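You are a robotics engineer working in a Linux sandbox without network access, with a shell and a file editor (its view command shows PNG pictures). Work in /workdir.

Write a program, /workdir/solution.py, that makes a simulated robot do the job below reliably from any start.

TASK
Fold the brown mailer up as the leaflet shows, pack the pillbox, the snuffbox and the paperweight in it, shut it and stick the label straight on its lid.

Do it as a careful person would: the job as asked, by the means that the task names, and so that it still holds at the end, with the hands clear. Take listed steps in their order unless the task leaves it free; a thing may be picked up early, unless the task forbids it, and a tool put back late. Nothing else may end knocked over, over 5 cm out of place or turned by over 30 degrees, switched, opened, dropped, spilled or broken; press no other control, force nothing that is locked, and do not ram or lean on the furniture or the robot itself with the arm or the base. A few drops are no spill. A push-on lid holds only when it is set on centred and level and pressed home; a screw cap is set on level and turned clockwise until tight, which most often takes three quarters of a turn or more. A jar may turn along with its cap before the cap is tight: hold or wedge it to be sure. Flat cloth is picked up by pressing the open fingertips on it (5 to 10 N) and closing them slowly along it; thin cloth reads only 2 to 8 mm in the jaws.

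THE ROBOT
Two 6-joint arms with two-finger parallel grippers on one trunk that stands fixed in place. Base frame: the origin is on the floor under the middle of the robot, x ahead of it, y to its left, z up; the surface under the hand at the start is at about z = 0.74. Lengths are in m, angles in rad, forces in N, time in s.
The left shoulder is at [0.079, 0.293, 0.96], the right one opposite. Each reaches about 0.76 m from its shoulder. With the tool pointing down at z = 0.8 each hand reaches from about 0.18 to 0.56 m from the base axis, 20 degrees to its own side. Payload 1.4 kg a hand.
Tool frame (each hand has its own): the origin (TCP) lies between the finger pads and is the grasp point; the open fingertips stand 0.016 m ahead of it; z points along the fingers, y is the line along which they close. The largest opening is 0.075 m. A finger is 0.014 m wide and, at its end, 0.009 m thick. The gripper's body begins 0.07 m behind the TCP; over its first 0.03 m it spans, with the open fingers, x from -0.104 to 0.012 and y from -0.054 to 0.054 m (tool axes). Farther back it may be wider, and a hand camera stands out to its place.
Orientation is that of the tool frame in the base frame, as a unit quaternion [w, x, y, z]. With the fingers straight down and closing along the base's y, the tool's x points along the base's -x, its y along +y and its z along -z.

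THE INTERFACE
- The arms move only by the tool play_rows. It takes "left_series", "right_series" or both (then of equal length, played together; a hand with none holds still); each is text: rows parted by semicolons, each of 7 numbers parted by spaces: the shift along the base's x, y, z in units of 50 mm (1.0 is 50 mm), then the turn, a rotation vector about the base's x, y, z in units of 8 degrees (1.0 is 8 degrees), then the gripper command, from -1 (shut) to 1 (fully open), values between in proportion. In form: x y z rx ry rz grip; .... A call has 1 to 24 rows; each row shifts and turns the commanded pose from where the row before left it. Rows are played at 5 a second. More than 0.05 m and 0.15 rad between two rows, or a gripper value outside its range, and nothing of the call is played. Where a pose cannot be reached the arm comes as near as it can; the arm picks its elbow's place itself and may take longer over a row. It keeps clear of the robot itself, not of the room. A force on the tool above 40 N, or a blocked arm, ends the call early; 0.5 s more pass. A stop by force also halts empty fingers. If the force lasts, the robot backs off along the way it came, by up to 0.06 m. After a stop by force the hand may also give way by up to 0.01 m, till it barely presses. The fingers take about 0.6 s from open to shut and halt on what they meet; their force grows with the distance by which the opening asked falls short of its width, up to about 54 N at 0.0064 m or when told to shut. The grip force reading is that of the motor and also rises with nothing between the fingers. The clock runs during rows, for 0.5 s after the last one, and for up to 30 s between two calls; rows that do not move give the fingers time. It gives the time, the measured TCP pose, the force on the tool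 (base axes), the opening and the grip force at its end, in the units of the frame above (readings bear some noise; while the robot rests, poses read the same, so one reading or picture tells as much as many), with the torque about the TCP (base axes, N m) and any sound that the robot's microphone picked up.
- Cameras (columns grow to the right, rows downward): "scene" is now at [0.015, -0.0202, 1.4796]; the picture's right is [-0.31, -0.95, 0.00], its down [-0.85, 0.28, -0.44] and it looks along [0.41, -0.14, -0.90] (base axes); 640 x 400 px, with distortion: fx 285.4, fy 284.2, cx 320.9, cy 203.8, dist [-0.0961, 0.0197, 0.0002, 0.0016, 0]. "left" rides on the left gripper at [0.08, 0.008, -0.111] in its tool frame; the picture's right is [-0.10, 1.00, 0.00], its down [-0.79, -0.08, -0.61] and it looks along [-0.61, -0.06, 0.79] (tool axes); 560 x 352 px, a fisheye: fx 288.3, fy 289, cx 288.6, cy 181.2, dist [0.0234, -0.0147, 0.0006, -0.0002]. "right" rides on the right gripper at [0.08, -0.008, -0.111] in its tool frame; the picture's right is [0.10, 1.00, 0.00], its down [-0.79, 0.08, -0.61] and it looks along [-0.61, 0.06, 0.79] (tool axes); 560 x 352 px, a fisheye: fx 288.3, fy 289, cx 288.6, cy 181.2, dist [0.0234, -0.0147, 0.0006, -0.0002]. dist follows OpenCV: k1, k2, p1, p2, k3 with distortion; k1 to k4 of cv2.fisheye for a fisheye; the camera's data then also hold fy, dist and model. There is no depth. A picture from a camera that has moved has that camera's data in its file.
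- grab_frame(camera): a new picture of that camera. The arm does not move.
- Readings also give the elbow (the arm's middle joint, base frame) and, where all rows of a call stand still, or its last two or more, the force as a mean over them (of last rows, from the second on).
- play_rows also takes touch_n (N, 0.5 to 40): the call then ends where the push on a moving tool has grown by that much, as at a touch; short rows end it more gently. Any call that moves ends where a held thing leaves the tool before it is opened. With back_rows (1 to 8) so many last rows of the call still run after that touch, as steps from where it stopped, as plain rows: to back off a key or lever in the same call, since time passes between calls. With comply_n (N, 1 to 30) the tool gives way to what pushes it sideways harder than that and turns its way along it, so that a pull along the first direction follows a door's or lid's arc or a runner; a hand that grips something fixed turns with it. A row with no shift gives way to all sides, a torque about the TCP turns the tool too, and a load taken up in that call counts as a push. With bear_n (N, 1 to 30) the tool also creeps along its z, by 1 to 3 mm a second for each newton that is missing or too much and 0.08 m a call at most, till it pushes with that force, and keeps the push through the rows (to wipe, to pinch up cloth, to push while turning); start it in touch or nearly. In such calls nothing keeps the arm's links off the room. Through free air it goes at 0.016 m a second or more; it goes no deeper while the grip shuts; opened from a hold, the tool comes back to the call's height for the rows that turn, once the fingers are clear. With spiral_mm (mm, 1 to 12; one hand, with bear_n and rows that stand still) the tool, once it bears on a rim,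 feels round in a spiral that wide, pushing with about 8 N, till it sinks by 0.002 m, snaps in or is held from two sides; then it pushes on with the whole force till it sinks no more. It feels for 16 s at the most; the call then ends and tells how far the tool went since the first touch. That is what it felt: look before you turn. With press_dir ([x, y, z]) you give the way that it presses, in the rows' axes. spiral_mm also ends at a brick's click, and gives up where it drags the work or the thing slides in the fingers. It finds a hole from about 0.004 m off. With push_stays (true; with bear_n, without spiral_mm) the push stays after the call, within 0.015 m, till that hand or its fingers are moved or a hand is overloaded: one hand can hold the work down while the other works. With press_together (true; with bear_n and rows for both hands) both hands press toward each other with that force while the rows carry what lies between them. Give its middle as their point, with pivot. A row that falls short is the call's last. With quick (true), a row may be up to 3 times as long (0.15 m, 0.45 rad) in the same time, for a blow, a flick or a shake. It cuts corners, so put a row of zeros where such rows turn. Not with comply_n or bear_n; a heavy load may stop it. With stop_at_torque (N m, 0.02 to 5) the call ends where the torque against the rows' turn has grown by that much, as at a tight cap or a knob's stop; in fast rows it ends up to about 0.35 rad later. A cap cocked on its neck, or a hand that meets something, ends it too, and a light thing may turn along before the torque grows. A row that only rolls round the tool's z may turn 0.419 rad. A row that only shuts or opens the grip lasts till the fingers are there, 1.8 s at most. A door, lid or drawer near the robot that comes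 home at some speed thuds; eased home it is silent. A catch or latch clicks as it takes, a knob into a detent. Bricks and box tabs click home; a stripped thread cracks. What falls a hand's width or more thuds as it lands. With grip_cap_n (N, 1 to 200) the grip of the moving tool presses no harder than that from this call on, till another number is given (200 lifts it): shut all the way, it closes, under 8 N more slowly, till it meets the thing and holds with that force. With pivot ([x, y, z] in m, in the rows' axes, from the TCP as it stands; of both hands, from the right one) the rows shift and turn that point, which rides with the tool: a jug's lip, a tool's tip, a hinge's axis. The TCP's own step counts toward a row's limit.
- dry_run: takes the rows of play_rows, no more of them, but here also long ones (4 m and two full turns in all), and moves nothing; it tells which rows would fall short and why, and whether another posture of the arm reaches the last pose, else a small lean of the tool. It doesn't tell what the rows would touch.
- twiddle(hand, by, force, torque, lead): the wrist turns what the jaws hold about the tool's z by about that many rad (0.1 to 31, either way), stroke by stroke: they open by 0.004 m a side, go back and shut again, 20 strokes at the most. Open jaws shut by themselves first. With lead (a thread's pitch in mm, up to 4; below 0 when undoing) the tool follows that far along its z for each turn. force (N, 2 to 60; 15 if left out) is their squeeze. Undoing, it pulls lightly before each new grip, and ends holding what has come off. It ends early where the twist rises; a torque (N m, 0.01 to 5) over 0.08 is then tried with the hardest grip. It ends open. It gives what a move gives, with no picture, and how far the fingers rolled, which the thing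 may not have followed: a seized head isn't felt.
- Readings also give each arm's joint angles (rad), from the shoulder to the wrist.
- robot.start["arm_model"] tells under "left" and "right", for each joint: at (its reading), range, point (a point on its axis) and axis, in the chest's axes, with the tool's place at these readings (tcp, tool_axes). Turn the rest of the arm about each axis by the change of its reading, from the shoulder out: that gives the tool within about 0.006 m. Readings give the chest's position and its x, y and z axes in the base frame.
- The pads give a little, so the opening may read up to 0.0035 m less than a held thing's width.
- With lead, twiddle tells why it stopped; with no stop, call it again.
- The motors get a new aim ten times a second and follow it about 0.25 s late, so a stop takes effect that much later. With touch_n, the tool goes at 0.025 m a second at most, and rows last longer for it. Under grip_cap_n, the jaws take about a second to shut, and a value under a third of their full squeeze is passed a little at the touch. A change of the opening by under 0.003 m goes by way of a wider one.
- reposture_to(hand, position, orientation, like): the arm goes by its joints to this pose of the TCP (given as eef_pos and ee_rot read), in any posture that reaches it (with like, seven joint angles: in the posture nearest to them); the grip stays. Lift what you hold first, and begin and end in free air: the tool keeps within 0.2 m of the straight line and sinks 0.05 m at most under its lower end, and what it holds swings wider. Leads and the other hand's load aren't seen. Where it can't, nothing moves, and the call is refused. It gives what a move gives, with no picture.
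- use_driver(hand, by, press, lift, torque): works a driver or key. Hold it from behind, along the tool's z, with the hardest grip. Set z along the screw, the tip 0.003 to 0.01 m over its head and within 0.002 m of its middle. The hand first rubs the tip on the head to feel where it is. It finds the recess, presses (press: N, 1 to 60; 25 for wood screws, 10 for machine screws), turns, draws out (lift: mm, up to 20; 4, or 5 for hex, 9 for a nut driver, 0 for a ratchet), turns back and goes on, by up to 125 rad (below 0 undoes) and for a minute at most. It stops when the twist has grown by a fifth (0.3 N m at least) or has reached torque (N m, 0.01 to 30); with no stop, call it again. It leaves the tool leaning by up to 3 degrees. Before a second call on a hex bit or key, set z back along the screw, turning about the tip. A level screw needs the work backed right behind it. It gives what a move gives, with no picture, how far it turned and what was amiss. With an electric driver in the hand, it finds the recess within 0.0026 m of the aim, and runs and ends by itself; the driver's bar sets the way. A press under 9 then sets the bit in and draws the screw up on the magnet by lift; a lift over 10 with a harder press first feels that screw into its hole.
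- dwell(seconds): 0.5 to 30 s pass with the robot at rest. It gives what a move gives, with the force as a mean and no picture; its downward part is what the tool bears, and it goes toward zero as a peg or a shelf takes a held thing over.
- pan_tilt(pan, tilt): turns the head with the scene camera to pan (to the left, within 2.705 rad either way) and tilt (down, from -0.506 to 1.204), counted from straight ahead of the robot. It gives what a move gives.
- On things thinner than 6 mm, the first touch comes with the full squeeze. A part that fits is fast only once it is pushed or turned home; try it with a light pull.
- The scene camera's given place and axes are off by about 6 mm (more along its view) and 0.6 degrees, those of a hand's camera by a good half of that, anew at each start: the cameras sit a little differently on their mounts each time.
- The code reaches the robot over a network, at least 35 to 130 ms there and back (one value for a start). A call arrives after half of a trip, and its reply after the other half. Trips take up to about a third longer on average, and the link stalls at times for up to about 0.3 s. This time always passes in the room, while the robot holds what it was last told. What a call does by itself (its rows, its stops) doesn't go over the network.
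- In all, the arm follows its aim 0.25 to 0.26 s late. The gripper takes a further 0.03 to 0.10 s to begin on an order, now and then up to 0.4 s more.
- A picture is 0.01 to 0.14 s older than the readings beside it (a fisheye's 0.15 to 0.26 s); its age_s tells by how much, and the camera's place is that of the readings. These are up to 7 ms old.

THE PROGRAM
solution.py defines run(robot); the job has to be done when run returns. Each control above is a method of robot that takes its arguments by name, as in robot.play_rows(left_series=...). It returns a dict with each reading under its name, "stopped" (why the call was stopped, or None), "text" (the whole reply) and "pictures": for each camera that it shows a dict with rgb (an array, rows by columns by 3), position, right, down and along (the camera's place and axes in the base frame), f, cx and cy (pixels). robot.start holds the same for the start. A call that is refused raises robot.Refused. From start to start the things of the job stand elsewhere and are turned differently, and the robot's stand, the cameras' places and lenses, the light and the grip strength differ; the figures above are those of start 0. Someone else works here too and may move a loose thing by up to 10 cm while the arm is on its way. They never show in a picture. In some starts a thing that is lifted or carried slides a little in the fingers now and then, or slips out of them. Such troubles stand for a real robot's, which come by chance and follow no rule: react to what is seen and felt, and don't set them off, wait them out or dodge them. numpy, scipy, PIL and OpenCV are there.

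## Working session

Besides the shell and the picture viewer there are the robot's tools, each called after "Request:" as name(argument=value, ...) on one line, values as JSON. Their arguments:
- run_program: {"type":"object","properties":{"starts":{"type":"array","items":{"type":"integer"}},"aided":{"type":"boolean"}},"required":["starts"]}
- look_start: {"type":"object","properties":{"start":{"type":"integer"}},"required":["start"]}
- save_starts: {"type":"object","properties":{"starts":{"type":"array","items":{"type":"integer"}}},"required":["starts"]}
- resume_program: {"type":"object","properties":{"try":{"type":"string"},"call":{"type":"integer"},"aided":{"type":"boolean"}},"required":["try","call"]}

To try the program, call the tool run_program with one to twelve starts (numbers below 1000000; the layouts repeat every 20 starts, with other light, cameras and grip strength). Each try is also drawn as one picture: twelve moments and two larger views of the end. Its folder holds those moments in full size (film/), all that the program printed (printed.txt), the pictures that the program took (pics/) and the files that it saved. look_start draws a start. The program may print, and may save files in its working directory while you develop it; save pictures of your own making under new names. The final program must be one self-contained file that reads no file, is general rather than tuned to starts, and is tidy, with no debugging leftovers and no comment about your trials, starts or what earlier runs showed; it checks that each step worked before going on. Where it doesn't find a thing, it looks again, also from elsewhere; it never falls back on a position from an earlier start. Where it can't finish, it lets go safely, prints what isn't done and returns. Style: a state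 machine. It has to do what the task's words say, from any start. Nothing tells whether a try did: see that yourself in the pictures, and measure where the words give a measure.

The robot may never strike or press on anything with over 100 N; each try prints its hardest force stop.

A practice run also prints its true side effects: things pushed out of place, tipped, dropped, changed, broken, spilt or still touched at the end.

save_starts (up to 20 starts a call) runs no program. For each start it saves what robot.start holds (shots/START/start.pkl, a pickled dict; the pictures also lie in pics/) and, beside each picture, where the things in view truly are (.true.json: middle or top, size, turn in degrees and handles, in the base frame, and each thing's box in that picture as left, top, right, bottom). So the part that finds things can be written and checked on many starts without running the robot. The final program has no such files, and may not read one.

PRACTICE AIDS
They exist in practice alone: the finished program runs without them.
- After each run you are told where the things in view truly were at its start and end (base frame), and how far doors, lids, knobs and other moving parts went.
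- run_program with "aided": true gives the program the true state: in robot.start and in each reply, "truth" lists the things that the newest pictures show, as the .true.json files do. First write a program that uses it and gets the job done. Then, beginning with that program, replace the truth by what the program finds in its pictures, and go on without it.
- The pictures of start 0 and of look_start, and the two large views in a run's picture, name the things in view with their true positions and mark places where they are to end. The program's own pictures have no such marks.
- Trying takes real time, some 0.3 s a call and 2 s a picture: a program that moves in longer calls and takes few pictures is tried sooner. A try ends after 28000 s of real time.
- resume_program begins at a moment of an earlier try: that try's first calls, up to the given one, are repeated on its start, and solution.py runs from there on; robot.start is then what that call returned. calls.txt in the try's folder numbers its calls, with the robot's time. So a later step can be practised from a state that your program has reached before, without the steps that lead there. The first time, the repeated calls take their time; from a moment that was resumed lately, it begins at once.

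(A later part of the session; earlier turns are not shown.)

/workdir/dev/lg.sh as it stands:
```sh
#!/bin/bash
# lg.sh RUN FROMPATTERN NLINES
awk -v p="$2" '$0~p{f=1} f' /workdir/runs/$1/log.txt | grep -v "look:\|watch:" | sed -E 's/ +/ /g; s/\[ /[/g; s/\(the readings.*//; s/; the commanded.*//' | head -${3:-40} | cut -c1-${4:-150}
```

```bash
cd /workdir && for d in 094_start129 095_start141 095_start149 096_start169 096_start172 101_start181 101_start189 101_start194 101_start1007 101_start190 096_start174 095_start152 094_start134; do echo "--- $d"; grep -E "SEEN|lift_edge:(7|17)|hold_down:7" runs/$d/log.txt | awk '/SEEN/{s=$0; next} {if(!p){print s; p=1}; print}' | head -12 | awk '/B=6[0-9]|B=7[0-9]/{print; exit} {print}' | sed -E 's/ +/ /g; s/\[ /[/g' | cut -c1-130; done
```

```text
--- 094_start129
 SEEN q216 0.6s (303.6 132.9 1.3) err(-5 3 0.4) 
 125 lift_edge:7 r[200 106 2] d[3 -2 -1] g0 l[5 3 2] d[3 -3 1] g0 | | (308.2 130.2 1.0)
 126 lift_edge:17 r[132 101 70] d[41 4 16] g0 l[4 3 1] d[4 -3 2] g0 | B=2 | (308.1 130.2 0.9)
 128 lift_edge:7 r[200 105 3] d[2 -1 -1] g0 l[5 3 2] d[3 -3 1] g0 | B=2 | (308.2 130.0 0.9)
 129 lift_edge:17 r[172 104 78] d[1 1 9] g0 l[5 3 2] d[3 -3 1] g0 | B=25 lid=14 Rw=10 | (308.1 130.0 0.9)
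 131 lift_edge:7 r[202 105 3] d[-1 -1 -1] g0 l[3 4 1] d[5 -4 2] g0 | B=5 lid=-2 | (308.2 130.0 0.9)
 132 lift_edge:17 r[100 106 120] d[-1 -1 0] g0 l[3 4 1] d[5 -4 2] g0 | B=64 lid=12 Rw=12 | (308.2 130.0 0.7)
--- 095_start141
 SEEN q214 0.6s (304.4 121.8 -1.2) err(2 -3 -0.0) 
 125 hold_down:7 l[1 5 -1] d[7 -5 4] g0 | | (302.2 125.2 -1.1)
 126 lift_edge:7 r[198 103 4] d[4 1 -2] g0 l[4 3 2] d[4 -3 1] g0 | | (302.2 125.2 -1.1)
 127 lift_edge:17 r[124 104 69] d[47 -1 18] g0 l[5 4 1] d[3 -4 2] g0 | B=3 | (302.0 125.2 -1.2)
 129 lift_edge:7 r[197 104 3] d[6 0 -1] g0 l[4 3 1] d[4 -3 2] g0 | B=3 | (302.0 125.2 -1.3)
 130 lift_edge:17 r[163 104 84] d[7 0 3] g0 l[5 4 0] d[3 -4 3] g0 | B=29 lid=14 Rw=12 | (302.1 125.2 -1.3)
 132 lift_edge:7 r[201 103 3] d[0 1 -2] g0 l[4 3 1] d[4 -3 2] g0 | B=7 lid=-2 | (302.0 125.2 -1.3)
 133 lift_edge:17 r[84 107 109] d[15 -4 12] g0 l[3 4 0] d[5 -4 3] g0 | B=71 lid=10 Rw=10 | (301.9 125.1 -1.3)
--- 095_start149
 SEEN q217 0.5s (302.5 128.0 3.4) err(-4 7 0.3) 
 115 hold_down:7 l[1 3 0] d[7 -3 3] g0 | | (307.0 120.9 3.1)
 116 lift_edge:7 r[199 106 3] d[4 -2 -1] g0 l[4 2 2] d[4 -2 1] g0 | | (307.0 120.9 3.1)
 117 lift_edge:17 r[130 103 75] d[41 2 12] g0 l[4 2 1] d[4 -2 2] g0 | lid=-1 | (307.0 121.0 3.1)
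 119 lift_edge:7 r[199 105 4] d[4 -1 -2] g0 l[4 1 2] d[4 -1 1] g0 | lid=-1 | (307.0 120.9 3.1)
 120 lift_edge:17 r[127 101 74] d[45 3 13] g0 l[4 1 2] d[4 -1 1] g0 | | (307.0 121.0 3.1)
 122 lift_edge:7 r[198 104 3] d[4 0 -2] g0 l[4 1 2] d[4 -1 1] g0 | | (307.0 120.9 3.1)
 123 lift_edge:17 r[120 102 67] d[51 3 21] g0 l[4 1 2] d[4 -1 1] g0 | B=3 lid=-2 | (307.0 121.0 3.1)
 133 hold_down:7 l[1 3 -1] d[7 -3 4] g0 | B=3 lid=-2 | (307.8 120.0 2.9)
 134 lift_edge:7 r[200 105 3] d[3 -1 -1] g0 l[5 2 2] d[3 -2 1] g0 | B=3 lid=-2 | (307.8 120.0 2.9)
 135 lift_edge:17 r[162 105 85] d[11 0 2] g0 l[4 2 1] d[4 -2 2] g0 | B=34 lid=11 Rw=9 | (307.8 120.0 3.0)
 137 lift_edge:7 r[203 105 4] d[-2 -1 -3] g0 l[4 1 1] d[4 -1 2] g0 | B=7 lid=-1 | (307.7 120.0 2.9)
--- 096_start169
 SEEN q222 0.6s (301.0 110.1 2.9) err(-7 -12 -0.1) 
 115 hold_down:7 l[2 6 -1] d[6 -6 4] g0 | | (308.4 122.3 3.1)
 116 lift_edge:7 r[200 103 3] d[3 1 -2] g0 l[6 3 2] d[2 -3 1] g0 | | (308.4 122.2 3.1)
 117 lift_edge:17 r[132 97 81] d[41 6 6] g0 l[6 3 2] d[2 -3 1] g0 | B=1 | (308.3 122.1 3.0)
 119 lift_edge:7 r[198 104 2] d[4 0 -1] g0 l[6 3 1] d[2 -3 2] g0 | B=1 | (308.3 122.0 2.9)
 120 lift_edge:17 r[161 103 93] d[10 2 -7] g0 l[7 3 2] d[1 -3 1] g0 | B=35 lid=12 Rw=11 | (308.5 122.0 3.0)
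 122 lift_edge:7 r[203 104 3] d[-1 0 -2] g0 l[5 4 2] d[3 -4 1] g0 | B=9 | (308.4 122.0 2.9)
 123 lift_edge:17 r[100 103 121] d[1 1 -1] g0 l[5 4 0] d[3 -4 3] g0 | B=63 lid=13 Rw=11 | (308.3 122.0 2.9)
--- 096_start172
 SEEN q220 0.6s (303.9 133.8 0.3) err(-1 5 0.2) 
 115 hold_down:7 l[0 4 -1] d[8 -4 4] g0 | | (305.6 129.2 0.3)
 116 lift_edge:7 r[201 103 5] d[2 1 -3] g0 l[3 3 0] d[5 -3 3] g0 | | (305.6 129.2 0.2)
 117 lift_edge:17 r[131 104 75] d[42 0 14] g0 l[4 3 2] d[4 -3 1] g0 | lid=-1 | (305.6 129.2 0.2)
 119 lift_edge:7 r[200 105 3] d[3 -1 -2] g0 l[4 3 2] d[4 -3 1] g0 | lid=-1 | (305.6 129.2 0.2)
 120 lift_edge:17 r[122 103 71] d[50 1 16] g0 l[5 3 3] d[3 -3 0] g0 | | (305.6 129.2 0.2)
 122 lift_edge:7 r[199 105 4] d[3 -1 -2] g0 l[4 3 1] d[4 -3 2] g0 | | (305.6 129.1 0.2)
 123 lift_edge:17 r[117 107 69] d[55 -3 19] g0 l[6 3 3] d[2 -3 0] g0 | | (305.5 129.1 0.1)
 133 hold_down:7 l[-2 5 -1] d[10 -5 4] g0 | | (305.8 128.9 0.1)
 134 lift_edge:7 r[201 103 4] d[2 1 -3] g0 l[1 3 1] d[7 -3 2] g0 | | (305.7 128.9 0.1)
 135 lift_edge:17 r[171 103 85] d[3 0 4] g0 l[2 3 1] d[6 -3 2] g0 | B=26 lid=14 Rw=12 | (305.8 129.0 0.2)
 137 lift_edge:7 r[202 103 5] d[-1 1 -3] g0 l[0 4 0] d[8 -4 3] g0 | B=5 lid=-2 | (306.0 129.0 0.0)
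--- 101_start181
 SEEN q198 0.4s (301.3 126.5 -1.4) err(4 -3 0.2) 
 115 hold_down:7 l[1 4 0] d[7 -4 3] g0 | | (297.2 129.7 -1.7)
 116 lift_edge:7 r[199 104 3] d[4 0 -2] g0 l[5 3 2] d[3 -3 1] g0 | | (297.2 129.7 -1.7)
 117 lift_edge:17 r[127 106 73] d[44 -2 14] g0 l[6 3 2] d[2 -3 1] g0 | lid=-1 | (297.3 129.8 -1.7)
 119 lift_edge:7 r[198 104 3] d[4 0 -2] g0 l[5 3 3] d[3 -3 0] g0 | lid=-1 | (297.2 129.7 -1.7)
 120 lift_edge:17 r[120 109 70] d[51 -4 17] g0 l[5 3 2] d[3 -3 1] g0 | Rw=1 | (297.1 129.8 -1.8)
 122 lift_edge:7 r[197 104 2] d[5 0 -1] g0 l[5 2 3] d[3 -2 0] g0 | | (297.1 129.7 -1.8)
 123 lift_edge:17 r[156 105 82] d[14 -1 5] g0 l[5 2 3] d[3 -2 0] g0 | lid=9 Rw=-1 | (297.1 129.6 -1.9)
 125 lift_edge:7 r[202 103 3] d[-1 1 -2] g0 l[3 2 1] d[5 -2 2] g0 | lid=6 Rw=-1 | (297.0 129.6 -1.9)
 126 lift_edge:17 r[90 104 108] d[9 -1 13] g0 l[2 3 1] d[6 -3 2] g0 | B=36 lid=61 Rw=9 | (297.0 129.6 -1.8)
 135 hold_down:7 l[-9 175 4] d[0 -3 -1] g59 | B=13 lid=28 Rw=1 | (297.0 129.6 -1.8)
--- 101_start189
 SEEN q191 0.5s (301.8 123.8 2.1) err(8 2 -0.4) 
 115 hold_down:7 l[1 4 1] d[7 -4 2] g0 | | (293.7 121.9 2.5)
 116 lift_edge:7 r[200 105 3] d[3 -1 -1] g0 l[5 3 4] d[3 -3 -1] g0 | | (293.7 121.9 2.5)
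 117 lift_edge:17 r[132 101 71] d[40 4 16] g0 l[4 3 1] d[4 -3 2] g0 | B=2 lid=-1 | (293.8 121.8 2.5)
 119 lift_edge:7 r[199 104 3] d[3 0 -1] g0 l[4 2 2] d[4 -2 1] g0 | B=2 lid=-1 | (293.8 121.8 2.5)
 120 lift_edge:17 r[170 104 81] d[2 0 6] g0 l[4 3 2] d[4 -3 1] g0 | B=26 lid=14 Rw=12 | (293.8 121.9 2.5)
 122 lift_edge:7 r[203 105 3] d[-1 -1 -1] g0 l[2 3 1] d[6 -3 2] g0 | B=5 lid=-2 | (293.9 121.8 2.5)
 123 lift_edge:17 r[100 105 121] d[0 0 0] g0 l[1 3 0] d[7 -3 3] g0 | B=63 lid=12 Rw=11 | (293.8 121.6 2.5)
--- 101_start194
 SEEN q220 0.4s (303.2 132.7 1.1) err(-3 15 0.7) 
 102 hold_down:7 l[-2 4 -1] d[10 -4 4] g0 | | (306.1 117.6 0.4)
 103 lift_edge:7 r[201 104 4] d[2 0 -3] g0 l[1 3 1] d[7 -3 2] g0 | | (306.2 117.7 0.4)
 104 lift_edge:17 r[171 102 85] d[3 1 3] g0 l[1 3 1] d[7 -3 2] g0 | B=26 lid=14 Rw=12 | (306.1 117.8 0.4)
 106 lift_edge:7 r[202 104 5] d[-1 0 -3] g0 l[0 4 0] d[8 -4 3] g0 | B=5 lid=-1 | (306.0 117.8 0.4)
 107 lift_edge:17 r[97 105 123] d[3 -1 0] g0 l[-1 2 1] d[9 -2 2] g0 | B=65 lid=12 Rw=11 | (306.0 117.9 0.4)
--- 101_start1007
 SEEN q228 0.5s (303.2 28.8 -0.6) err(-13 7 -0.5) 
 102 hold_down:7 l[3 7 -1] d[5 -7 4] g0 | | (316.7 21.9 -0.1)
 103 lift_edge:7 r[200 104 2] d[2 0 -1] g0 l[7 6 2] d[1 -6 1] g0 | | (316.7 21.8 -0.2)
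 104 lift_edge:17 r[169 103 87] d[4 1 -1] g0 l[6 6 2] d[2 -6 1] g0 | B=28 lid=14 Rw=13 | (316.7 22.0 -0.2)
 106 lift_edge:7 r[202 103 2] d[-1 1 -1] g0 l[4 6 1] d[4 -6 2] g0 | B=5 lid=-2 Rw=-1 | (316.8 21.8 -0.3)
 107 lift_edge:17 r[94 104 124] d[6 -1 -4] g0 l[4 6 0] d[4 -6 3] g0 | B=67 lid=12 Rw=11 | (316.8 21.8 -0.3)
--- 101_start190
 SEEN q205 0.7s (300.8 -3.6 2.3) err(1 3 0.8) 
 122 hold_down:7 l[2 5 0] d[6 -5 3] g0 | | (299.4 -6.5 1.6)
 123 lift_edge:7 r[199 103 2] d[3 1 -1] g0 l[2 5 -1] d[6 -5 4] g0 | | (299.4 -6.5 1.6)
 124 lift_edge:17 r[170 103 85] d[2 1 1] g0 l[2 6 -1] d[6 -6 4] g0 | B=27 lid=13 Rw=12 | (299.0 -6.7 1.3)
 126 lift_edge:7 r[201 103 2] d[0 1 -1] g0 l[1 4 0] d[7 -4 3] g0 | B=5 lid=-2 | (299.0 -6.7 1.3)
 127 lift_edge:17 r[98 103 123] d[0 -1 -3] g0 l[1 5 0] d[7 -5 3] g0 | B=64 lid=12 Rw=10 | (298.9 -6.3 1.3)
--- 096_start174
 SEEN q223 0.6s (302.3 108.4 1.0) err(0 -8 0.0) 
 92 hold_down:7 l[-2 2 -1] d[10 -2 4] g0 | | (301.9 115.8 1.1)
 93 lift_edge:7 r[201 103 5] d[2 1 -3] g0 l[1 3 1] d[7 -3 2] g0 | | (301.9 115.8 1.1)
 94 lift_edge:17 r[171 102 85] d[2 1 4] g0 l[1 3 1] d[7 -3 2] g0 | B=25 lid=14 Rw=13 | (301.9 115.8 1.0)
 96 lift_edge:7 r[204 103 4] d[-3 1 -3] g0 l[-1 2 1] d[9 -2 2] g0 | B=5 lid=-2 | (302.0 115.8 1.0)
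 97 lift_edge:17 r[102 103 122] d[0 0 0] g0 l[0 4 -1] d[8 -4 4] g0 | B=63 lid=12 Rw=11 | (302.0 115.9 1.0)
--- 095_start152
 SEEN q209 0.5s (302.8 118.8 -3.2) err(-3 1 -0.4) 
 115 hold_down:7 l[1 3 2] d[7 -3 1] g0 | | (306.0 118.1 -2.7)
 116 lift_edge:7 r[201 105 4] d[2 -1 -2] g0 l[3 2 3] d[5 -2 0] g0 | | (306.0 118.1 -2.7)
 117 lift_edge:17 r[171 104 85] d[3 1 3] g0 l[4 1 3] d[4 -1 0] g0 | B=26 lid=14 Rw=11 | (306.0 118.0 -2.8)
 119 lift_edge:7 r[203 103 4] d[-2 1 -3] g0 l[3 1 3] d[5 -1 0] g0 | B=5 lid=-2 | (306.0 118.0 -2.8)
 120 lift_edge:17 r[101 105 122] d[0 -2 -1] g0 l[2 2 1] d[6 -2 2] g0 | B=64 lid=12 Rw=10 | (305.9 118.0 -2.8)
--- 094_start134
 SEEN q223 0.6s (301.2 103.7 0.6) err(-7 -12 -0.6) 
 90 lift_edge:7 r[201 103 3] d[2 1 -2] g0 l[1 3 1] d[7 -3 2] g0 | | (308.8 116.3 1.1)
 91 lift_edge:17 r[171 102 83] d[2 1 4] g0 l[2 3 1] d[6 -3 2] g0 | B=25 lid=14 Rw=11 | (308.1 116.2 1.0)
 93 lift_edge:7 r[203 103 4] d[-2 1 -3] g0 l[-1 3 0] d[9 -3 3] g0 | B=5 lid=-2 | (308.0 116.2 1.0)
 94 lift_edge:17 r[101 104 122] d[0 -1 0] g0 l[-1 2 0] d[9 -2 3] g0 | B=63 lid=12 Rw=10 | (308.0 116.0 0.9)
```

```bash
cd /workdir && cat src/a_base.py src/b_rig.py src/c0_model.py src/d_calib.py
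```

```text
"""Fold a roll-end mailer, pack three things in it, shut it and label it.

The state machine is the class Job at the end. Before it come the arms and cameras, a model of the mailer
that is fitted to the pictures after every move, and the moves themselves.
"""
import re
from collections import Counter, namedtuple
from contextlib import suppress

import cv2
import numpy as np
from scipy.ndimage import gaussian_filter, map_coordinates
from scipy.optimize import least_squares
from scipy.spatial.transform import Rotation

TABLE_Z = 0.74
MM = 0.001
HANDS = ('left', 'right')
SIDE = {'left': 1, 'right': -1}
OTHER = {'left': 'right', 'right': 'left'}
EX, EY, EZ = np.eye(3)


class Failure(Exception):
    """A step that could not be done."""


class OutOfReach(Failure):
    """A pose that an arm cannot take."""


# ---------------------------------------------------------------- geometry

def unit(v):
    v = np.asarray(v, float)
    return v / np.linalg.norm(v, axis=-1, keepdims=True)


def dot(a, b):
    return (a * b).sum(axis=-1)


def turn(vector):
    """Rotation matrix of a rotation vector."""
    return cv2.Rodrigues(np.asarray(vector, float))[0]


def turn_vector(matrix):
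    return Rotation.from_matrix(matrix).as_rotvec()


def about(axis, degrees):
    return turn(np.asarray(axis, float) * np.radians(degrees))


def sind(degrees):
    return np.sin(np.radians(degrees))


def cosd(degrees):
    return np.cos(np.radians(degrees))


def wrap(degrees, period=360.0):
    return (degrees + period / 2) % period - period / 2


class Pose:
    """A rigid placement: position p and axes R (columns)."""

    def __init__(self, p=(0, 0, 0), R=np.eye(3)):
        self.p = np.array(p, float)
        self.R = np.array(R, float)

    @classmethod
    def level(cls, x, y, yaw, z=TABLE_Z):
        return cls((x, y, z), about(EZ, yaw))

    @property
    def yaw(self):
        return float(np.degrees(np.arctan2(self.R[1, 0], self.R[0, 0])))

    def __mul__(self, other):
        return Pose(self.p + self.R @ other.p, self.R @ other.R)

    def inverse(self):
        return Pose(-self.R.T @ self.p, self.R.T)

    def apply(self, points):
        return np.asarray(points, float) @ self.R.T + self.p

    def local(self, points):
        return (np.asarray(points, float) - self.p) @ self.R

    def nudged(self, step):
        """Shifted by step[:3] and turned by step[3:], both in the outer axes."""
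        return Pose(self.p + step[:3], turn(step[3:6]) @ self.R)

    def shifted(self, shift):
        return Pose(self.p + shift, self.R)

    def step_to(self, other):
        return np.r_[other.p - self.p, turn_vector(other.R @ self.R.T)]


DOWN = np.diag([-1.0, 1.0, -1.0])


def attitude(yaw=0.0, lean=0.0, towards=0.0):
    """Tool axes: fingers down, turned by yaw, then the hand leaned over towards a bearing."""
    return about((-sind(towards), cosd(towards), 0), lean) @ about(EZ, yaw) @ DOWN


# -------------------------------------------------------------------- arms

JOINTS = [0, 1, 3, 4, 5, 6]
TIP = Pose((0, 0, 0.016))
OPENING = 0.075
LEAST_ELBOW = 0.38
LINK_MASS = np.array([1.3, 1.0, 0.5, 0.4, 0.7])
JOINT_FLEX = np.array([0, 0.0005, 0, 0.009, 0.004, 0])
JOINT_PLAY = np.array([0, 0, 0, 0.0011, 0.002, 0.0008])
# An arm's errors: shift and turn of its base, the offset of each joint, shift and turn of its hand.
ERROR_SPREAD = np.r_[[0.015] * 3, [0.015] * 3, 0.02, 0.015, 0.015, 0.07, 0.035, 0.035, [0.001] * 3, [0.005] * 3]


def lattice(xs, ys, zs):
    """All points with these coordinates (mm), in m."""
    return np.array(np.meshgrid(xs, ys, zs)).reshape(3, -1).T * MM


HAND_HULL = np.vstack([lattice(np.linspace(-104, 12, 5), (-54, 0, 54), (-86, -116)),
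                       lattice((62, 98), (-22, 22), (-108, -146)),
                       lattice((-77, -44, -11), (-33, 0, 33), (-145, -170, -210))])
FINGER_HULL = np.vstack([lattice((-6, 6), (0, 7), 0), lattice((-22, -8, 7), (0, 8), -21),
                         lattice((-42, -17, 9), (0, 16), -45), lattice((-72, -30, 11), (0, 28), -80)])
HAND_BOXES = np.array([[(-104, 0, -145), (12, 54, -86)], [(12, 0, -146), (98, 22, -108)],
                       [(-77, 0, -260), (-11, 33, -145)]]) * MM
FINGER_BOXES = np.array([[(-12, 0, -15), (7, 7, 0)], [(-30, 0, -35), (8, 12, -15)],
                         [(-50, 0, -58), (9, 19, -35)], [(-74, 0, -86), (11, 28, -58)]]) * MM
TRUNK_X, TRUNK_Z = 0.165, 0.855


def finger_hull(gap):
    one = FINGER_HULL + gap / 2 * EY
    return np.vstack([one, one * (1, -1, 1)])


def hand_distances(poses, gap, points):
    """For each tip pose, how near the hand comes to any of the points."""
    low, high = np.concatenate([HAND_BOXES, FINGER_BOXES + gap / 2 * EY]).transpose(1, 0, 2)[:, :, None]
    spots = [pose.local(points) for pose in poses]
    spots = [np.c_[spot[:, 0], np.abs(spot[:, 1]), spot[:, 2]] for spot in spots]
    return np.array([np.linalg.norm(np.maximum(low - spot, spot - high).clip(0), axis=2).min() for spot in spots])


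class Arm:
    """One arm's kinematics, as read and as it really is. All poses are those of the fingertips."""

    def __init__(self, hand, start):
        model, chest = start['arm_model'][hand], np.array(start['chest position'])
        self.hand = hand
        self.home = np.array(model['at'])[JOINTS]
        self.limits = np.array(model['range'])[JOINTS]
        self.points = np.array(model['point'])[JOINTS] + chest
        self.axes = unit(np.array(model['axis'])[JOINTS])
        axes = Rotation.from_matrix(np.array(model['tool_axes']).T).as_matrix()
        self.home_tip = Pose(np.array(model['tcp']) + chest, axes) * TIP
        self.given_mount = self.home_tip.inverse() * picture_pose(start['pictures'][hand])
        self.forget()

    def forget(self):
        self.mount = self.given_mount
        self.errors = np.zeros(len(ERROR_SPREAD))
        self.sightings = []

    def chain(self, q):
        """Tip pose, joint points and joint axes of the ideal arm."""
        R, t = np.eye(3), np.zeros(3)
        points, axes = np.empty((6, 3)), np.empty((6, 3))
        for j in range(6):
            points[j], axes[j] = R @ self.points[j] + t, R @ self.axes[j]
            R = R @ turn(self.axes[j] * (q[j] - self.home[j]))
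            t = points[j] - R @ self.points[j]
        return Pose(t, R) * self.home_tip, points, axes

    def read_pose(self, q):
        return self.chain(q)[0]

    def sag(self, q):
        """How far the joints give under the arm's own weight."""
        tip, points, axes = self.chain(q)
        centres = np.vstack([(points[1:-1] + points[2:]) / 2, tip.apply((-0.04, 0, -0.126))])
        torque = np.zeros(6)
        for j in range(1, 6):
            lever = LINK_MASS[j - 1:] @ (centres[j - 1:] - points[j])
            torque[j] = 9.81 * (axes[j, 1] * lever[0] - axes[j, 0] * lever[1])
        return JOINT_FLEX * torque + JOINT_PLAY * np.tanh(torque / 0.05)

    def true_pose(self, q, errors=None, sag=None):
        """Where the tip really is at these joint readings."""
        e = self.errors if errors is None else errors
        tilt = turn(e[3:6])
        base = Pose(e[:3] + self.points[0] - tilt @ self.points[0], tilt)
        sag = self.sag(q) if sag is None else sag
        return base * self.read_pose(q + e[6:12] + sag) * Pose(e[12:15], turn(e[15:18]))

    def solve(self, goal, q, true=True, margin=0.02):
        """Joint readings that put the tip at the goal, and what is left over (m).

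        At a joint's limit, the tip's place goes before its attitude.
        """
        q, low, high = np.array(q, float), self.limits[:, 0] + margin, self.limits[:, 1] - margin
        if true:
            low[2] = LEAST_ELBOW
        for _ in range(40):
            tip, points, axes = self.chain(q)
            miss = (self.true_pose(q) if true else tip).step_to(goal)
            J, free = np.vstack([np.cross(axes, tip.p - points).T, axes.T]), np.ones(6, bool)
            while True:
                weight = np.repeat([1, 0.15 if free.all() else 0.025], 3)
                A = weight[:, None] * J * free
                step = np.linalg.solve(A.T @ A + 1e-5 * np.eye(6), A.T @ (weight * miss))
                halted = free & ((q <= low) & (step < 0) | (q >= high) & (step > 0))
                if not halted.any():
                    break
                free &= ~halted
            if np.abs(step).max() < 5e-5:
                break
            q = np.clip(q + step * min(1.0, 0.4 / np.abs(step).max()), low, high)
        return q, float(np.linalg.norm(miss * np.repeat([1, 0.012], 3)))

    def room(self, pose):
        """How far (m) the hand is, at this pose, from the joints' limits, the robot's trunk and the table."""
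        q, miss = self.solve(pose, self.home)
        hull = self.read_pose(q).apply(HAND_HULL)
        joints = min(np.min(q - self.limits[:, 0]), np.min(self.limits[:, 1] - q), q[2] - LEAST_ELBOW)
        return min(0.12 * joints - 10 * miss, np.maximum(hull[:, 0] - TRUNK_X, hull[:, 2] - TRUNK_Z).min(),
                   pose.apply(HAND_HULL)[:, 2].min() - TABLE_Z - 0.004)

    def calibrate(self):
        """Fit the arm's errors to all camera poses that were measured so far. Tells how far each is missed."""
        sags = [self.sag(q) for q, _, _ in self.sightings]

        def residuals(errors):
            parts = [errors / ERROR_SPREAD]
            for (q, camera, weight), sag in zip(self.sightings, sags):
                parts.append(weight @ camera.step_to(self.true_pose(q, errors, sag) * self.mount))
            return np.concatenate(parts)

        fit = least_squares(residuals, self.errors, x_scale=ERROR_SPREAD, max_nfev=8)
        self.errors = fit.x
        return np.sqrt(np.mean(fit.fun[len(ERROR_SPREAD):].reshape(-1, 6) ** 2, axis=1))


# ----------------------------------------------------------------- cameras

def picture_pose(picture):
    axes = np.array([picture['right'], picture['down'], picture['along']]).T
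    return Pose(picture['position'], Rotation.from_matrix(axes).as_matrix())


TABLE_COLOUR = np.float32([62, 92, 92])


class View:
    """A picture with its lens and the pose of its camera. Its colours are balanced by those of the table."""

    def __init__(self, picture, pose, name):
        self.rgb = np.asarray(picture['rgb'])
        self.height, self.width = self.rgb.shape[:2]
        self.focal = np.array([picture['f'], picture.get('fy', picture['f'])], float)
        self.centre = np.array([picture['cx'], picture['cy']], float) - 0.5
        self.dist = np.array(picture.get('dist', np.zeros(5)), float)
        self.fisheye = picture.get('model') == 'fisheye'
        self.pose, self.name = pose, name
        smooth = gaussian_filter(self.rgb.astype(np.float32), (0.5, 0.5, 0))
        sparse = smooth[::4, ::4].reshape(-1, 3)
        green = sparse[sparse[:, 1] > 1.15 * sparse[:, 0] + 3]
        if len(green) > 300:
            smooth *= TABLE_COLOUR / np.median(green, axis=0)
        self.light = smooth.sum(axis=2) + 12
        self.warmth = smooth[..., 0] - smooth[..., 1]
        self.red = self.warmth / self.light
        self.yellow = (smooth[..., 1] - smooth[..., 2]) / self.light
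        self.card = (self.red > 0.025) & (self.red < 0.17) & (self.yellow > 0.03) & (self.yellow < 0.2)
        self.table = (self.red < -0.05) & (self.yellow < 0.13)
        tint = self.red + self.yellow
        plain = (np.abs(self.red) < 0.035) & (tint < 0.06)
        robot = cv2.dilate(cv2.erode(np.uint8(plain & (self.light < 330)), np.ones((4, 4))), np.ones((7, 7)))
        kind = (self.card & (tint > 0.085)) * 1.0 - (self.table | plain & (self.light > 400))
        self.layers = np.float32(np.dstack([tint, np.log(self.light), kind, robot]))
        self.joints = None

    def project(self, points, pose=None):
        """The pixels of points, with the camera at its own pose or at the given one."""
        X = (pose or self.pose).local(points)
        d = self.dist
        if self.fisheye:
            r = np.hypot(X[..., 0], X[..., 1]) + 1e-12
            angle = np.arctan2(r, X[..., 2])
            a2 = angle * angle
            xy = X[..., :2] * (angle * (1 + a2 * (d[0] + a2 * (d[1] + a2 * (d[2] + a2 * d[3])))) / r)[..., None]
        else:
            z = np.maximum(X[..., 2], 1e-3)
            a, b = X[..., 0] / z, X[..., 1] / z
            r2 = np.minimum(a * a + b * b, 4)
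            k = 1 + r2 * (d[0] + r2 * (d[1] + r2 * d[4]))
            xy = np.stack([a * k + 2 * d[2] * a * b + d[3] * (r2 + 2 * a * a),
                           b * k + d[2] * (r2 + 2 * b * b) + 2 * d[3] * a * b], axis=-1)
        return xy * self.focal + self.centre

    def rays(self, pixels):
        K = np.array([[self.focal[0], 0, self.centre[0]], [0, self.focal[1], self.centre[1]], [0, 0, 1]])
        undistort = cv2.fisheye.undistortPoints if self.fisheye else cv2.undistortPoints
        xy = undistort(np.asarray(pixels, float).reshape(-1, 1, 2), K, self.dist).reshape(-1, 2)
        return unit(np.c_[xy, np.ones(len(xy))]) @ self.pose.R.T

    def on_level(self, pixels, z):
        """Where the rays of these pixels meet the level plane at height z."""
        rays = self.rays(pixels)
        return self.pose.p + rays * ((z - self.pose.p[2]) / rays[:, 2])[:, None]

    def sample(self, image, pixels, outside=0.0):
        return map_coordinates(np.asarray(image, np.float32), [pixels[..., 1], pixels[..., 0]], order=1, cval=outside)

    def normals(self, points, tangents, pose=None):
        """Pixels of edge points, and the unit normals of their edges in the picture."""
        pixels = self.project(points, pose)
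        along = self.project(points + 1e-4 * tangents, pose) - pixels
        along /= np.linalg.norm(along, axis=1, keepdims=True) + 1e-12
        return pixels, np.c_[along[:, 1], -along[:, 0]]


def finger_outline():
    """Points and tangents of the open fingers' outline as a hand's own camera sees it."""
    corner, knee = np.array([5.1, 3.5, 0]), np.array([7.1, 5.6, -21])
    edges = [(corner, knee, np.linspace(0.2, 0.9, 12)),
             (corner * (1, 0, 1), corner, np.linspace(0.35, 0.65, 4)),
             (np.array([-29.4, 0, -34]), np.array([-8, 0, -4]), np.linspace(0, 1, 12))]
    points = np.vstack([a + t[:, None] * (b - a) for a, b, t in edges]) * MM + (0, OPENING / 2, 0)
    tangents = np.vstack([np.tile(unit(b - a), (len(t), 1)) for a, b, t in edges])
    return np.vstack([points, points * (1, -1, 1)]), np.vstack([tangents, tangents * (-1, 1, -1)])


def fit_mount(views, given):
    """The camera's real place on its hand, from where the dark open fingers show in its pictures."""
    view = views[0]
    contrast = np.mean([v.rgb.mean(axis=2) + 2.0 * np.ptp(v.rgb, axis=2) for v in views], axis=0)
    contrast = gaussian_filter(contrast, 0.6)
    points, tangents = finger_outline()
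    _, normals = view.normals(points, tangents, given)

    def score(step):
        pixels = view.project(points, given.nudged(step))
        rise = view.sample(contrast, pixels + 2 * normals) - view.sample(contrast, pixels - 2 * normals)
< truncated lines 357-469 >
            count = max(len(self.line(hand, [leg], speed, after=rows[hand][-1])) for hand, leg in zip(legs, pair))
            for hand, leg in zip(legs, pair):
                rows[hand] += self.line(hand, [leg], speed, after=rows[hand][-1], least=count)
        return {hand: rows[hand][1:] for hand in legs}

    def turn_joints(self, hand, goal, gap, before):
        """Rows that take the hand to the goal by turning all joints evenly."""
        arm, first = self.arms[hand], before.joints
        last, miss = arm.solve(goal, first)
        if miss > 0.0001:
            last, miss = min((last, miss), arm.solve(goal, arm.home), key=lambda found: found[1])
        if miss > 0.002:
            raise OutOfReach(f'the {hand} hand cannot reach {goal.p.round(3)}')
        poses = [arm.read_pose(first + (last - first) * t) for t in np.linspace(0, 1, 9)]
        steps = np.array([a.step_to(b) for a, b in zip(poses, poses[1:])]) * 8
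        count = int(max(np.linalg.norm(steps[:, :3], axis=1).max() / 0.035,
                        np.linalg.norm(steps[:, 3:], axis=1).max() / 0.12)) + 1
        return [Row(first + (last - first) * k / count, gap, NO_PUSH) for k in range(1, count + 1)]

    def swing(self, hand, goal, gap=None, after=None):
        """Rows that take the hand to the goal through free air, by a detour if the mailer is in the way.

        The fingers open late and shut early.
        """
        arm, before, best = self.arms[hand], after or self.row[hand], (-np.inf, None)
        start, gap = arm.true_pose(before.joints), before.gap if gap is None else gap
        narrow = min(gap, before.gap)
        enough = min(0.02, self.card_room([start], narrow), self.card_room([goal], gap)) - 0.002
        for detour in DETOURS:
            stops = [pose.shifted(np.multiply(shift, (MM, SIDE[hand] * MM, MM)))
                     for pose, shift in zip((start, goal), detour) if shift]
            if any(arm.room(stop) < 0 for stop in stops):
                continue
            rows = [before]
            for stop in stops + [goal]:
                rows += self.turn_joints(hand, stop, gap, rows[-1])
            way = [arm.true_pose(q) for a, b in zip(rows, rows[1:]) for q in ((a.joints + b.joints) / 2, b.joints)]
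            early = int(0.65 * (len(rows) - 1))
            room = min(self.card_room(way[:2 * early + 1], narrow), self.card_room(way[2 * early:], gap))
            if room > best[0] + 0.002:
                best = room, [row._replace(gap=narrow) for row in rows[1:early + 1]] + rows[early + 1:]
            if room > enough:
                break
        return best[1]

    def approach(self, hand, above, gap, legs, speed=0.08):
        """Swing the hand to a pose and go on from there along straight legs."""
        rows = self.swing(hand, above, gap)
        return self.play({hand: rows + self.line(hand, legs, speed, after=rows[-1])})

    def steps(self, hand, rows):
        """The joint commands for the rows, and the steps of the tool pose and gripper commands that give them."""
        arm, commands, steps = self.arms[hand], [], []
        for row in rows:
            tip, points, axes = arm.chain(row.joints)
            self.heading[hand] = np.clip(self.heading[hand] + (row.joints - self.row[hand].joints) / 0.003, -1, 1)
            lead = np.c_[np.cross(axes, tip.p - points), axes] @ row.push / JOINT_STIFFNESS
            command = row.joints + lead / max(1.0, np.abs(lead).max() / MOST_LEAD) + self.heading[hand] * JOINT_DRAG
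            command = np.clip(command, arm.limits[:, 0] + 0.012, arm.limits[:, 1] - 0.012)
            here, there = (arm.read_pose(q) * TIP.inverse() for q in (self.command[hand], command))
            steps.append(np.r_[here.step_to(there), np.clip(2 * row.gap / OPENING - 1, -1, 1)])
            commands.append(command)
            self.row[hand], self.command[hand] = row, command
        return commands, steps

    def in_reach(self, hand, rows):
        """Whether the robot itself finds that it can play these rows."""
        kept = self.row[hand], self.command[hand], self.heading[hand]
        _, steps = self.steps(hand, rows[::-1 - len(rows) // ROWS_PER_CALL][::-1])
        self.row[hand], self.command[hand], self.heading[hand] = kept
        return 'short' not in self.robot.dry_run(**{hand + '_series': series(steps)})['text']

    def play(self, rows, carrying=False, resumes=3, **options):
        """Play {hand: rows} together. Tells whether all of them were played.

        The robot stops when something leaves a hand, and when the joints' friction adds too much to a push.
        Unless the thing was being carried or a hand is off its course, the rows then go on, a push more gently.
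        """
        length = max(len(r) for r in rows.values())
        rows = {hand: r + [r[-1]] * (length - len(r)) for hand, r in rows.items()}
        commands, steps = zip(*(self.steps(hand, r) for hand, r in rows.items()))
        steps = np.array(steps)
        shifts, turns = np.linalg.norm(steps[..., :3], axis=2), np.linalg.norm(steps[..., 3:6], axis=2)
        parts = np.maximum(shifts / 0.048, turns / 0.145).max(axis=0).astype(int) + 1
        steps[..., :6] /= parts[:, None]
        steps, source = np.repeat(steps, parts, axis=1), np.repeat(np.arange(length), parts)
        for first in range(0, steps.shape[1], ROWS_PER_CALL):
            call = {hand + '_series': series(part[first:first + ROWS_PER_CALL]) for hand, part in zip(rows, steps)}
            self.reply = self.robot.play_rows(**call, **options)
            self.clicked |= 'click' in self.reply['text']
            stop = self.reply['stopped'] or ''
            row = re.search(r'row (\d+)', stop) or re.search(r'out of reach.*?row (\d+)', self.reply['text'])
            last = source[first + int(row.group(1)) - 1] if row else length - 1
            if stop:
                rest = {hand: [self.row[hand]] for hand in HANDS if self.row[hand].push.any()}
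                rest |= {hand: r[min(last + 1, length - 1):] for hand, r in rows.items()}
                on_course = all(self.is_near(hand, r[max(last - 3, 0):last + 1]) for hand, r in rows.items())
                rubbed = 'passed its limit' in stop and on_course
                for hand in HANDS:
                    self.settle(hand)
                if rubbed:
                    rest = {hand: [row._replace(push=0.85 * row.push) for row in r] for hand, r in rest.items()}
                go_on = rubbed or 'left the tool' in stop and not carrying
                return bool(go_on and resumes) and self.play(rest, carrying, resumes - 1, **options)
            if row:
                short = re.findall(r'(\w+) hand out of reach', self.reply['text'])
                for hand, command in zip(rows, commands):
                    self.row[hand], self.command[hand] = rows[hand][last], command[last]
                    if hand in short:
                        self.settle(hand)
                return False
        return True

    def is_near(self, hand, rows, within=0.03):
        tip = self.tip(hand).p
        return min(np.linalg.norm(self.arms[hand].true_pose(row.joints).p - tip) for row in rows) < within

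    def settle(self, hand):
        """After a stop, command the pose that the hand has, so that the command is known again."""
        q = self.command[hand] = self.joints(hand)
        self.row[hand] = Row(q, self.row[hand].gap, NO_PUSH)
        with suppress(self.robot.Refused):
            self.reply = self.robot.reposture_to(hand=hand, position=self.reply[hand + '_eef_pos'],
                                                 orientation=self.reply[hand + '_ee_rot'],
                                                 like=self.reply[hand + '_joint angles'])

    def fly(self, goals, gap=None):
        """Swing the hands to {hand: pose}. A hand that doesn't get there starts afresh from where it is."""
        for _ in range(3):
            self.play({hand: self.swing(hand, goal, gap) for hand, goal in goals.items()})
            goals = {hand: goal for hand, goal in goals.items() if np.linalg.norm(self.tip(hand).p - goal.p) > 0.012}
            if not goals:
                return
            for hand in goals:
                self.settle(hand)

    def move(self, hand, legs, speed=0.08, spin=35.0, **options):
        return self.play({hand: self.line(hand, legs, speed, spin)}, **options)

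    def grip(self, hand, gap, **options):
        return self.play({hand: [self.row[hand]._replace(gap=gap)]}, **options)

    def look(self, camera, steady=False):
        """A view from a camera's true pose; `steady` lets a hand come to rest first."""
        if steady:
            self.grip(camera, self.row[camera].gap)
        picture = self.robot.grab_frame(camera=camera)['pictures'][camera]
        given = picture_pose(picture)
        if camera == 'scene':
            return View(picture, given * self.scene_error, camera)
        arm = self.arms[camera]
        q = arm.solve(given * arm.given_mount.inverse(), self.joints(camera), true=False, margin=-0.1)[0]
        view = View(picture, arm.true_pose(q) * arm.mount, camera)
        view.joints = q
        return view


# -------------------------------------------------------------- the mailer

# The mailer's frame lies under the middle of its floor: u towards the lid, v to the left, z up.
CARD = 2.8
WALL_U, LID_U, TUCK_U = 51.5, 106.1, 206.1
EAR_V, WING_V, OUTER_V, TOP_V, INNER_V, TIP_V = 94.9, 87.0, 98.4, 153.3, 160.1, 213.9
LID_LENGTH, LID_HEIGHT = TUCK_U - LID_U, LID_U - WALL_U + CARD / 2

Panel = namedtuple('Panel', 'parent hinge axis outline')


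def make_panels():
    """Each panel as it lies in the flat blank (mm); a positive angle folds it up."""
    def mirrored(half):
        return half + [(u, -v) for u, v in half[::-1]]

    panels = {
        'floor': (None, (0, 0), EX, mirrored([(WALL_U, OUTER_V), (-WALL_U, OUTER_V)])),
        'front': ('floor', (-WALL_U, 0), EY, mirrored([(-WALL_U, EAR_V), (-106.7, EAR_V)])),
        'back': ('floor', (WALL_U, 0), -EY, mirrored([(LID_U, EAR_V), (WALL_U, EAR_V)])),
        'lid': ('back', (LID_U, 0), -EY, mirrored([(TUCK_U, WING_V), (LID_U, WING_V)])),
        'tuck': ('lid', (TUCK_U, 0), -EY, mirrored([(256.2, 61), (250, 77), (235, 82.9), (TUCK_U, 82.9)]))}
    ear = [(104.5, EAR_V), (103.6, 118.7), (88.6, 142.9), (55, 142.9), (55, EAR_V)]
    wing = [(200, WING_V), (184.5, 133.6), (152.3, 133.6), (132.4, 121.2), (116, 105), (108.5, WING_V)]
    sided = {
        'front ear': ('front', EAR_V, [(-u, v) for u, v in ear[::-1]]),
        'back ear': ('back', EAR_V, ear),
        'wing': ('lid', WING_V, wing),
        'outer': ('floor', OUTER_V, [(52.9, OUTER_V), (52.9, TOP_V), (-52.9, TOP_V), (-52.9, OUTER_V)]),
        'top': ('outer', TOP_V, [(49, TOP_V), (49, INNER_V), (-49, INNER_V), (-49, TOP_V)]),
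        'inner': ('top', INNER_V, [(48.9, INNER_V), (46.3, TIP_V), (-46.3, TIP_V), (-48.9, INNER_V)])}
    for hand, side in SIDE.items():
        for name, (parent, hinge, outline) in sided.items():
            parent = f'{hand} {parent}' if parent in sided else parent
            outline = [(u, side * v) for u, v in outline[::side]]
            panels[f'{hand} {name}'] = (parent, (0, side * hinge), side * EX, outline)
    return {name: Panel(parent, np.r_[hinge, CARD / 2] * MM, axis, np.c_[outline, [CARD / 2] * len(outline)] * MM)
            for name, (parent, hinge, axis, outline) in panels.items()}


PANELS = make_panels()


class Mailer:
    """Where the mailer stands and how far each of its hinges is folded (degrees)."""

    def __init__(self, pose, angles=()):
        self.pose = pose
        self.angles = dict.fromkeys(PANELS, 0.0) | dict(angles)

    def __getitem__(self, name):
        return self.angles[name]

    def folded(self, angles):
        return Mailer(self.pose, self.angles | angles)

    def placed(self, pose):
        return Mailer(pose, self.angles)

    def side(self, hand):
        return Side(self.pose, hand)

    def panel_poses(self):
        """For each panel, the placement that takes it from the flat blank to where it is."""
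        poses = {None: self.pose}
        for name, panel in PANELS.items():
            R = about(panel.axis, self[name])
            poses[name] = poses[panel.parent] * Pose(panel.hinge - R @ panel.hinge, R)
        del poses[None]
        return poses


# ------------------------------------------------------------- calibration

PARK = {'left': Pose((0.24, 0.40, 0.97), DOWN), 'right': Pose((0.24, -0.40, 0.97), DOWN)}
CALIBRATION_VIEWS = [(0, 0, 0, 0.30), (45, 25, -90, 0.27), (90, 0, 0, 0.29), (70, 30, 180, 0.25),
                     (0, 30, -90, 0.25), (-60, 30, -120, 0.26), (-70, 10, -90, 0.28), (20, 15, 150, 0.27)]


def park(rig):
    rig.fly(PARK)


def let_go(rig):
    """Take the pushes off, set down what is held, and draw both hands back and away."""
    for hand in HANDS:
        try:
            rig.move(hand, [Leg(None, push=NO_PUSH)])
            tip = rig.aimed(hand)
            if rig.row[hand].gap == 0 and rig.opening(hand) > 0.025:
                rig.move(hand, [tip.shifted((TABLE_Z + 0.006 - tip.p[2]) * EZ)], touch_n=8)
            rig.grip(hand, min(rig.opening(hand) + 0.012, OPENING), grip_cap_n=200)
            rig.move(hand, [rig.aimed(hand) * Pose((0, 0, -0.04))])
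        except (OutOfReach, rig.robot.Refused):
            rig.settle(hand)
    with suppress(OutOfReach, rig.robot.Refused):
        park(rig)


def looking_at(hand, target, yaw, lean, towards, distance):
    """The tip pose that has the target in its camera's view; angles are given for the right hand."""
    R = attitude(-SIDE[hand] * yaw, lean, -SIDE[hand] * towards)
    return Pose(target - R @ (np.array([-0.42, 0, 0.907]) * distance + (0.08, 0, -0.127)), R)


def calibrate_hand(rig, hand, blank):
    """Find an arm's errors and its camera's mount by looking at the flat blank from several sides."""
    arm, views = rig.arms[hand], []
    target = blank.apply((0.05, 0.04 * SIDE[hand], 0))
    target[0] = np.clip(target[0], 0.35, 0.42)
    for spec in CALIBRATION_VIEWS:
        pose = looking_at(hand, target, *spec)
        pose.p[0] = max(pose.p[0], 0.28)
        nearby = (pose.shifted(SIDE[hand] * aside * EY) for aside in (0, 0.04, 0.08, 0.12))
        pose = next((pose for pose in nearby if arm.room(pose) > 0), None)
        if pose is None:
            continue
        rig.play({hand: rig.swing(hand, pose, OPENING)})
        view = rig.look(hand, steady=True)
        views.append(view)
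        seen = search_blank(view, blank, 0.045, blank.yaw + np.arange(-8, 9, 2))
        camera, weight = camera_from_blank(view, blank, blank * seen.inverse() * view.pose)
        if camera is not None:
            arm.sightings.append((view.joints, camera, weight))
            arm.calibrate()
    arm.mount = fit_mount(views, arm.given_mount)
    if len(arm.sightings) < 5 or arm.calibrate().max() > 3:
        arm.forget()
```

```bash
cd /workdir && dev/lg.sh 101_start190 "== fold_wings" 75 170 | sed -E 's/[LR][FB]?[eoti]=-?[0-9]+ //g' | tail -62; echo; dev/lg.sh 101_start189 "FORCED" 22 170 | sed -E 's/[LR][FB]?[eoti]=-?[0-9]+ //g'
```

```text
 426 fold_tuck:6 r[76 2 139] d[3 3 -1] g0 | F=88 B=87 lid=1 tuck=-5 Lw=86 Rw=85 | (396.9 -6.4 -0.6)
 MOVED paperweight 29 mm [0.43, 0.056, 0.754] 103.0 0 call 427
 427 fold_tuck:7 r[-4 -8 90] d[-31 13 -31] g0 | F=88 B=91 lid=66 tuck=-24 Lw=88 Rw=88 | (412.0 0.4 -14.6)
 MOVED pillbox 25 mm [0.383, -0.065, 0.754] -138.0 0 call 429
 429 fold_tuck:8 r[29 5 142] d[1 0 1] g0 | F=88 B=91 lid=38 tuck=-11 Lw=86 Rw=87 | (393.9 -5.9 -21.0)
 430 fold_tuck:9 l[-89 97 62] d[2 -2 0] g0 | F=88 B=91 lid=38 tuck=-11 Lw=86 Rw=87 | (393.9 -5.9 -21.0)
 431 fold_tuck:10 r[28 45 201] d[2 0 1] g0 | F=88 B=91 lid=38 tuck=-11 Lw=86 Rw=87 | (393.9 -5.9 -21.0)
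 432 fly:3 l[-74 157 221] d[4 3 -1] g75 r[-70 158 218] d[0 2 2] g74 | F=88 B=91 lid=38 tuck=-11 Lw=86 Rw=87 | (394.0 -5.9 -20.9)
 SEEN q307 4.0s F=88 B=91 lid=38 tuck=-9 (395.1 -1.5 -20.3) err(1 4 0.7) 
FORCED F=88 B=91 lid=38 tuck=-11 Lw=86 Rw=87 | (394.0 -5.9 -20.9)
== fold_tuck from call 424 t=865 real=1371: F=88 B=91 lid=38 tuck=-11 Lw=86 Rw=87 | (394.0 -5.9 -20.9)
 437 slide_box:14 l[-3 114 104] d[3 1 -1] g0 r[-1 115 105] d[1 0 -2] g0 | F=88 B=91 lid=38 tuck=-11 Lw=86 Rw=87 | (394.0 -5.9 -20.9)
 MOVED pillbox 22 mm [0.405, -0.063, 0.754] -119.0 0 call 438
 MOVED paperweight 20 mm [0.401, 0.056, 0.754] 116.0 0 call 438
 439 slide_box:15 l[-46 112 92] d[1 1 1] g0 r[38 112 93] d[0 0 0] g0 | F=88 B=91 lid=37 tuck=-11 Lw=86 Rw=87 | (395.0 -3.4 -1.2)
 440 fly:3 l[-124 126 218] d[-1 0 2] g75 r[-15 171 224] d[1 3 -4] g75 | F=88 B=91 lid=37 tuck=-11 Lw=86 Rw=87 | (395.0 -3.4 -1.2)
 SEEN q337 0.6s F=88 B=91 lid=38 tuck=-10 (394.8 0.8 -0.2) err(-0 4 1.0) 
== shut_lid from call 436 t=883 real=1400: F=88 B=91 lid=37 tuck=-11 Lw=86 Rw=87 | (395.0 -3.4 -1.2)
 445 fold_tuck:10 r[-17 34 137] d[-1 1 2] g44 | F=88 B=91 lid=37 tuck=-11 Lw=86 Rw=87 | (395.1 -3.2 -1.2)
 446 fold_tuck:11 r[-18 35 135] d[1 0 5] g2 | F=88 B=91 lid=41 Lw=87 Rw=87 | (395.8 -3.8 -0.3)
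 447 fold_tuck:12 r[-18 35 135] d[1 0 5] g2 | F=88 B=91 lid=41 Lw=87 Rw=87 | (395.8 -3.8 -0.3)
 MOVED brown mailer 72 mm [0.468, -0.014, 0.747] -89.0 3 call 448
 MOVED pillbox 92 mm [0.498, -0.072, 0.762] -117.0 3 call 448
 MOVED snuffbox 107 mm [0.492, -0.012, 0.759] 91.0 3 call 448
 MOVED paperweight 96 mm [0.497, 0.047, 0.756] 117.0 3 call 448
 448 fold_tuck:14 r[33 40 114] d[10 -5 43] g2 | F=88 B=91 lid=59 tuck=12 Lw=88 Rw=88 | (468.0 -12.5 1.3) t3
 MOVED brown mailer 27 mm [0.441, -0.015, 0.744] -91.0 2 call 450
 MOVED pillbox 29 mm [0.469, -0.074, 0.758] -118.0 2 call 450
 MOVED snuffbox 27 mm [0.465, -0.014, 0.757] 89.0 2 call 450
 MOVED paperweight 25 mm [0.472, 0.045, 0.755] 115.0 2 call 450
 450 fold_tuck:16 r[37 42 147] d[8 -7 14] g2 | F=88 B=91 lid=34 tuck=8 Lw=86 Rw=86 | (441.1 -14.2 -0.6) t2
 451 fold_tuck:17 r[40 38 152] d[5 -3 9] g29 | F=88 B=91 lid=33 Lw=86 Rw=85 | (440.5 -14.6 -0.9)
 452 fold_tuck:18 r[0 35 204] d[1 0 2] g29 | F=88 B=91 lid=32 Lw=86 Rw=85 | (440.5 -14.6 -0.9)
 453 fly:3 l[-70 160 218] d[0 1 2] g75 r[-72 160 221] d[2 0 -1] g74 | F=88 B=91 lid=32 Lw=86 Rw=85 | (440.6 -14.6 -0.9)
 SEEN q270 1.9s F=87 B=91 lid=34 (441.8 -9.7 -0.0) err(1 5 0.9) 
== fold_tuck from call 444 t=910 real=1445: F=88 B=91 lid=32 Lw=86 Rw=85 | (440.6 -14.6 -0.9)
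 458 fold_tuck:10 r[-11 34 144] d[0 1 0] g44 | F=88 B=91 lid=32 Lw=86 Rw=85 | (440.5 -14.6 -0.9)
 459 fold_tuck:11 r[-11 35 144] d[1 0 1] g1 | F=88 B=91 lid=34 tuck=3 Lw=86 Rw=86 | (440.3 -15.2 -0.8)
 460 fold_tuck:12 r[-11 35 144] d[1 0 1] g1 | F=88 B=91 lid=34 tuck=3 Lw=86 Rw=86 | (440.3 -15.2 -0.8)
 MOVED brown mailer 76 mm [0.516, -0.022, 0.746] -89.0 2 call 461
 MOVED pillbox 77 mm [0.546, -0.08, 0.761] -116.0 2 call 461
 MOVED snuffbox 75 mm [0.54, -0.02, 0.758] 90.0 2 call 461
 MOVED paperweight 73 mm [0.545, 0.039, 0.756] 116.0 2 call 461
 461 fold_tuck:14 r[32 38 112] d[11 -3 46] g1 | F=88 B=91 lid=60 tuck=11 Lw=88 Rw=88 | (516.0 -20.9 0.7) t2
 MOVED brown mailer 23 mm [0.493, -0.024, 0.744] -91.0 1 call 463
 MOVED pillbox 26 mm [0.52, -0.083, 0.758] -118.0 1 call 463
 MOVED snuffbox 23 mm [0.517, -0.023, 0.756] 88.0 1 call 463
 MOVED paperweight 21 mm [0.524, 0.036, 0.755] 114.0 1 call 463
 463 fold_tuck:16 r[37 38 146] d[8 -3 16] g1 | F=88 B=91 lid=35 tuck=6 Lw=86 Rw=86 | (493.1 -23.2 -1.2) t1
 464 fold_tuck:17 r[42 36 152] d[4 -1 9] g29 | F=88 B=91 lid=35 tuck=1 Lw=86 Rw=86 | (493.1 -23.9 -1.2)
 465 fold_tuck:18 r[1 32 205] d[0 3 0] g29 | F=88 B=91 lid=34 tuck=1 Lw=86 Rw=86 | (493.1 -23.9 -1.2)
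 466 fly:3 l[-70 159 220] d[0 1 0] g75 r[-71 159 221] d[1 1 -1] g74 | F=88 B=91 lid=34 tuck=1 Lw=86 Rw=86 | (493.0 -23.9 -1.2)
 SEEN q257 2.4s F=87 B=91 lid=34 tuck=29 (494.5 -18.4 -0.4) err(2 5 0.8) tuck 28/1
== fold_tuck from call 457 t=938 real=1498: F=88 B=91 lid=34 tuck=1 Lw=86 Rw=86 | (493.0 -23.9 -1.2)
 471 fold_tuck:10 r[-12 33 143] d[-1 2 0] g43 | F=88 B=91 lid=34 tuck=1 Lw=86 Rw=86 | (493.1 -23.9 -1.2)
 472 fold_tuck:11 r[-13 33 143] d[1 2 1] g1 | F=88 B=91 lid=34 tuck=4 Lw=86 Rw=86 | (492.3 -23.9 -1.4)
 473 fold_tuck:12 r[-13 33 143] d[1 2 1] g1 | F=88 B=91 lid=34 tuck=4 Lw=86 Rw=86 | (492.3 -23.9 -1.4)
 MOVED brown mailer 75 mm [0.567, -0.032, 0.744] -90.0 1 call 474
 MOVED pillbox 78 mm [0.597, -0.09, 0.758] -117.0 2 call 474
 MOVED snuffbox 76 mm [0.592, -0.03, 0.757] 89.0 1 call 474
 MOVED paperweight 74 mm [0.598, 0.029, 0.755] 115.0 1 call 474
 474 fold_tuck:14 r[30 38 107] d[13 -3 51] g1 | F=88 B=91 lid=62 tuck=9 Lw=88 Rw=88 | (567.3 -30.9 -0.2) t1
```

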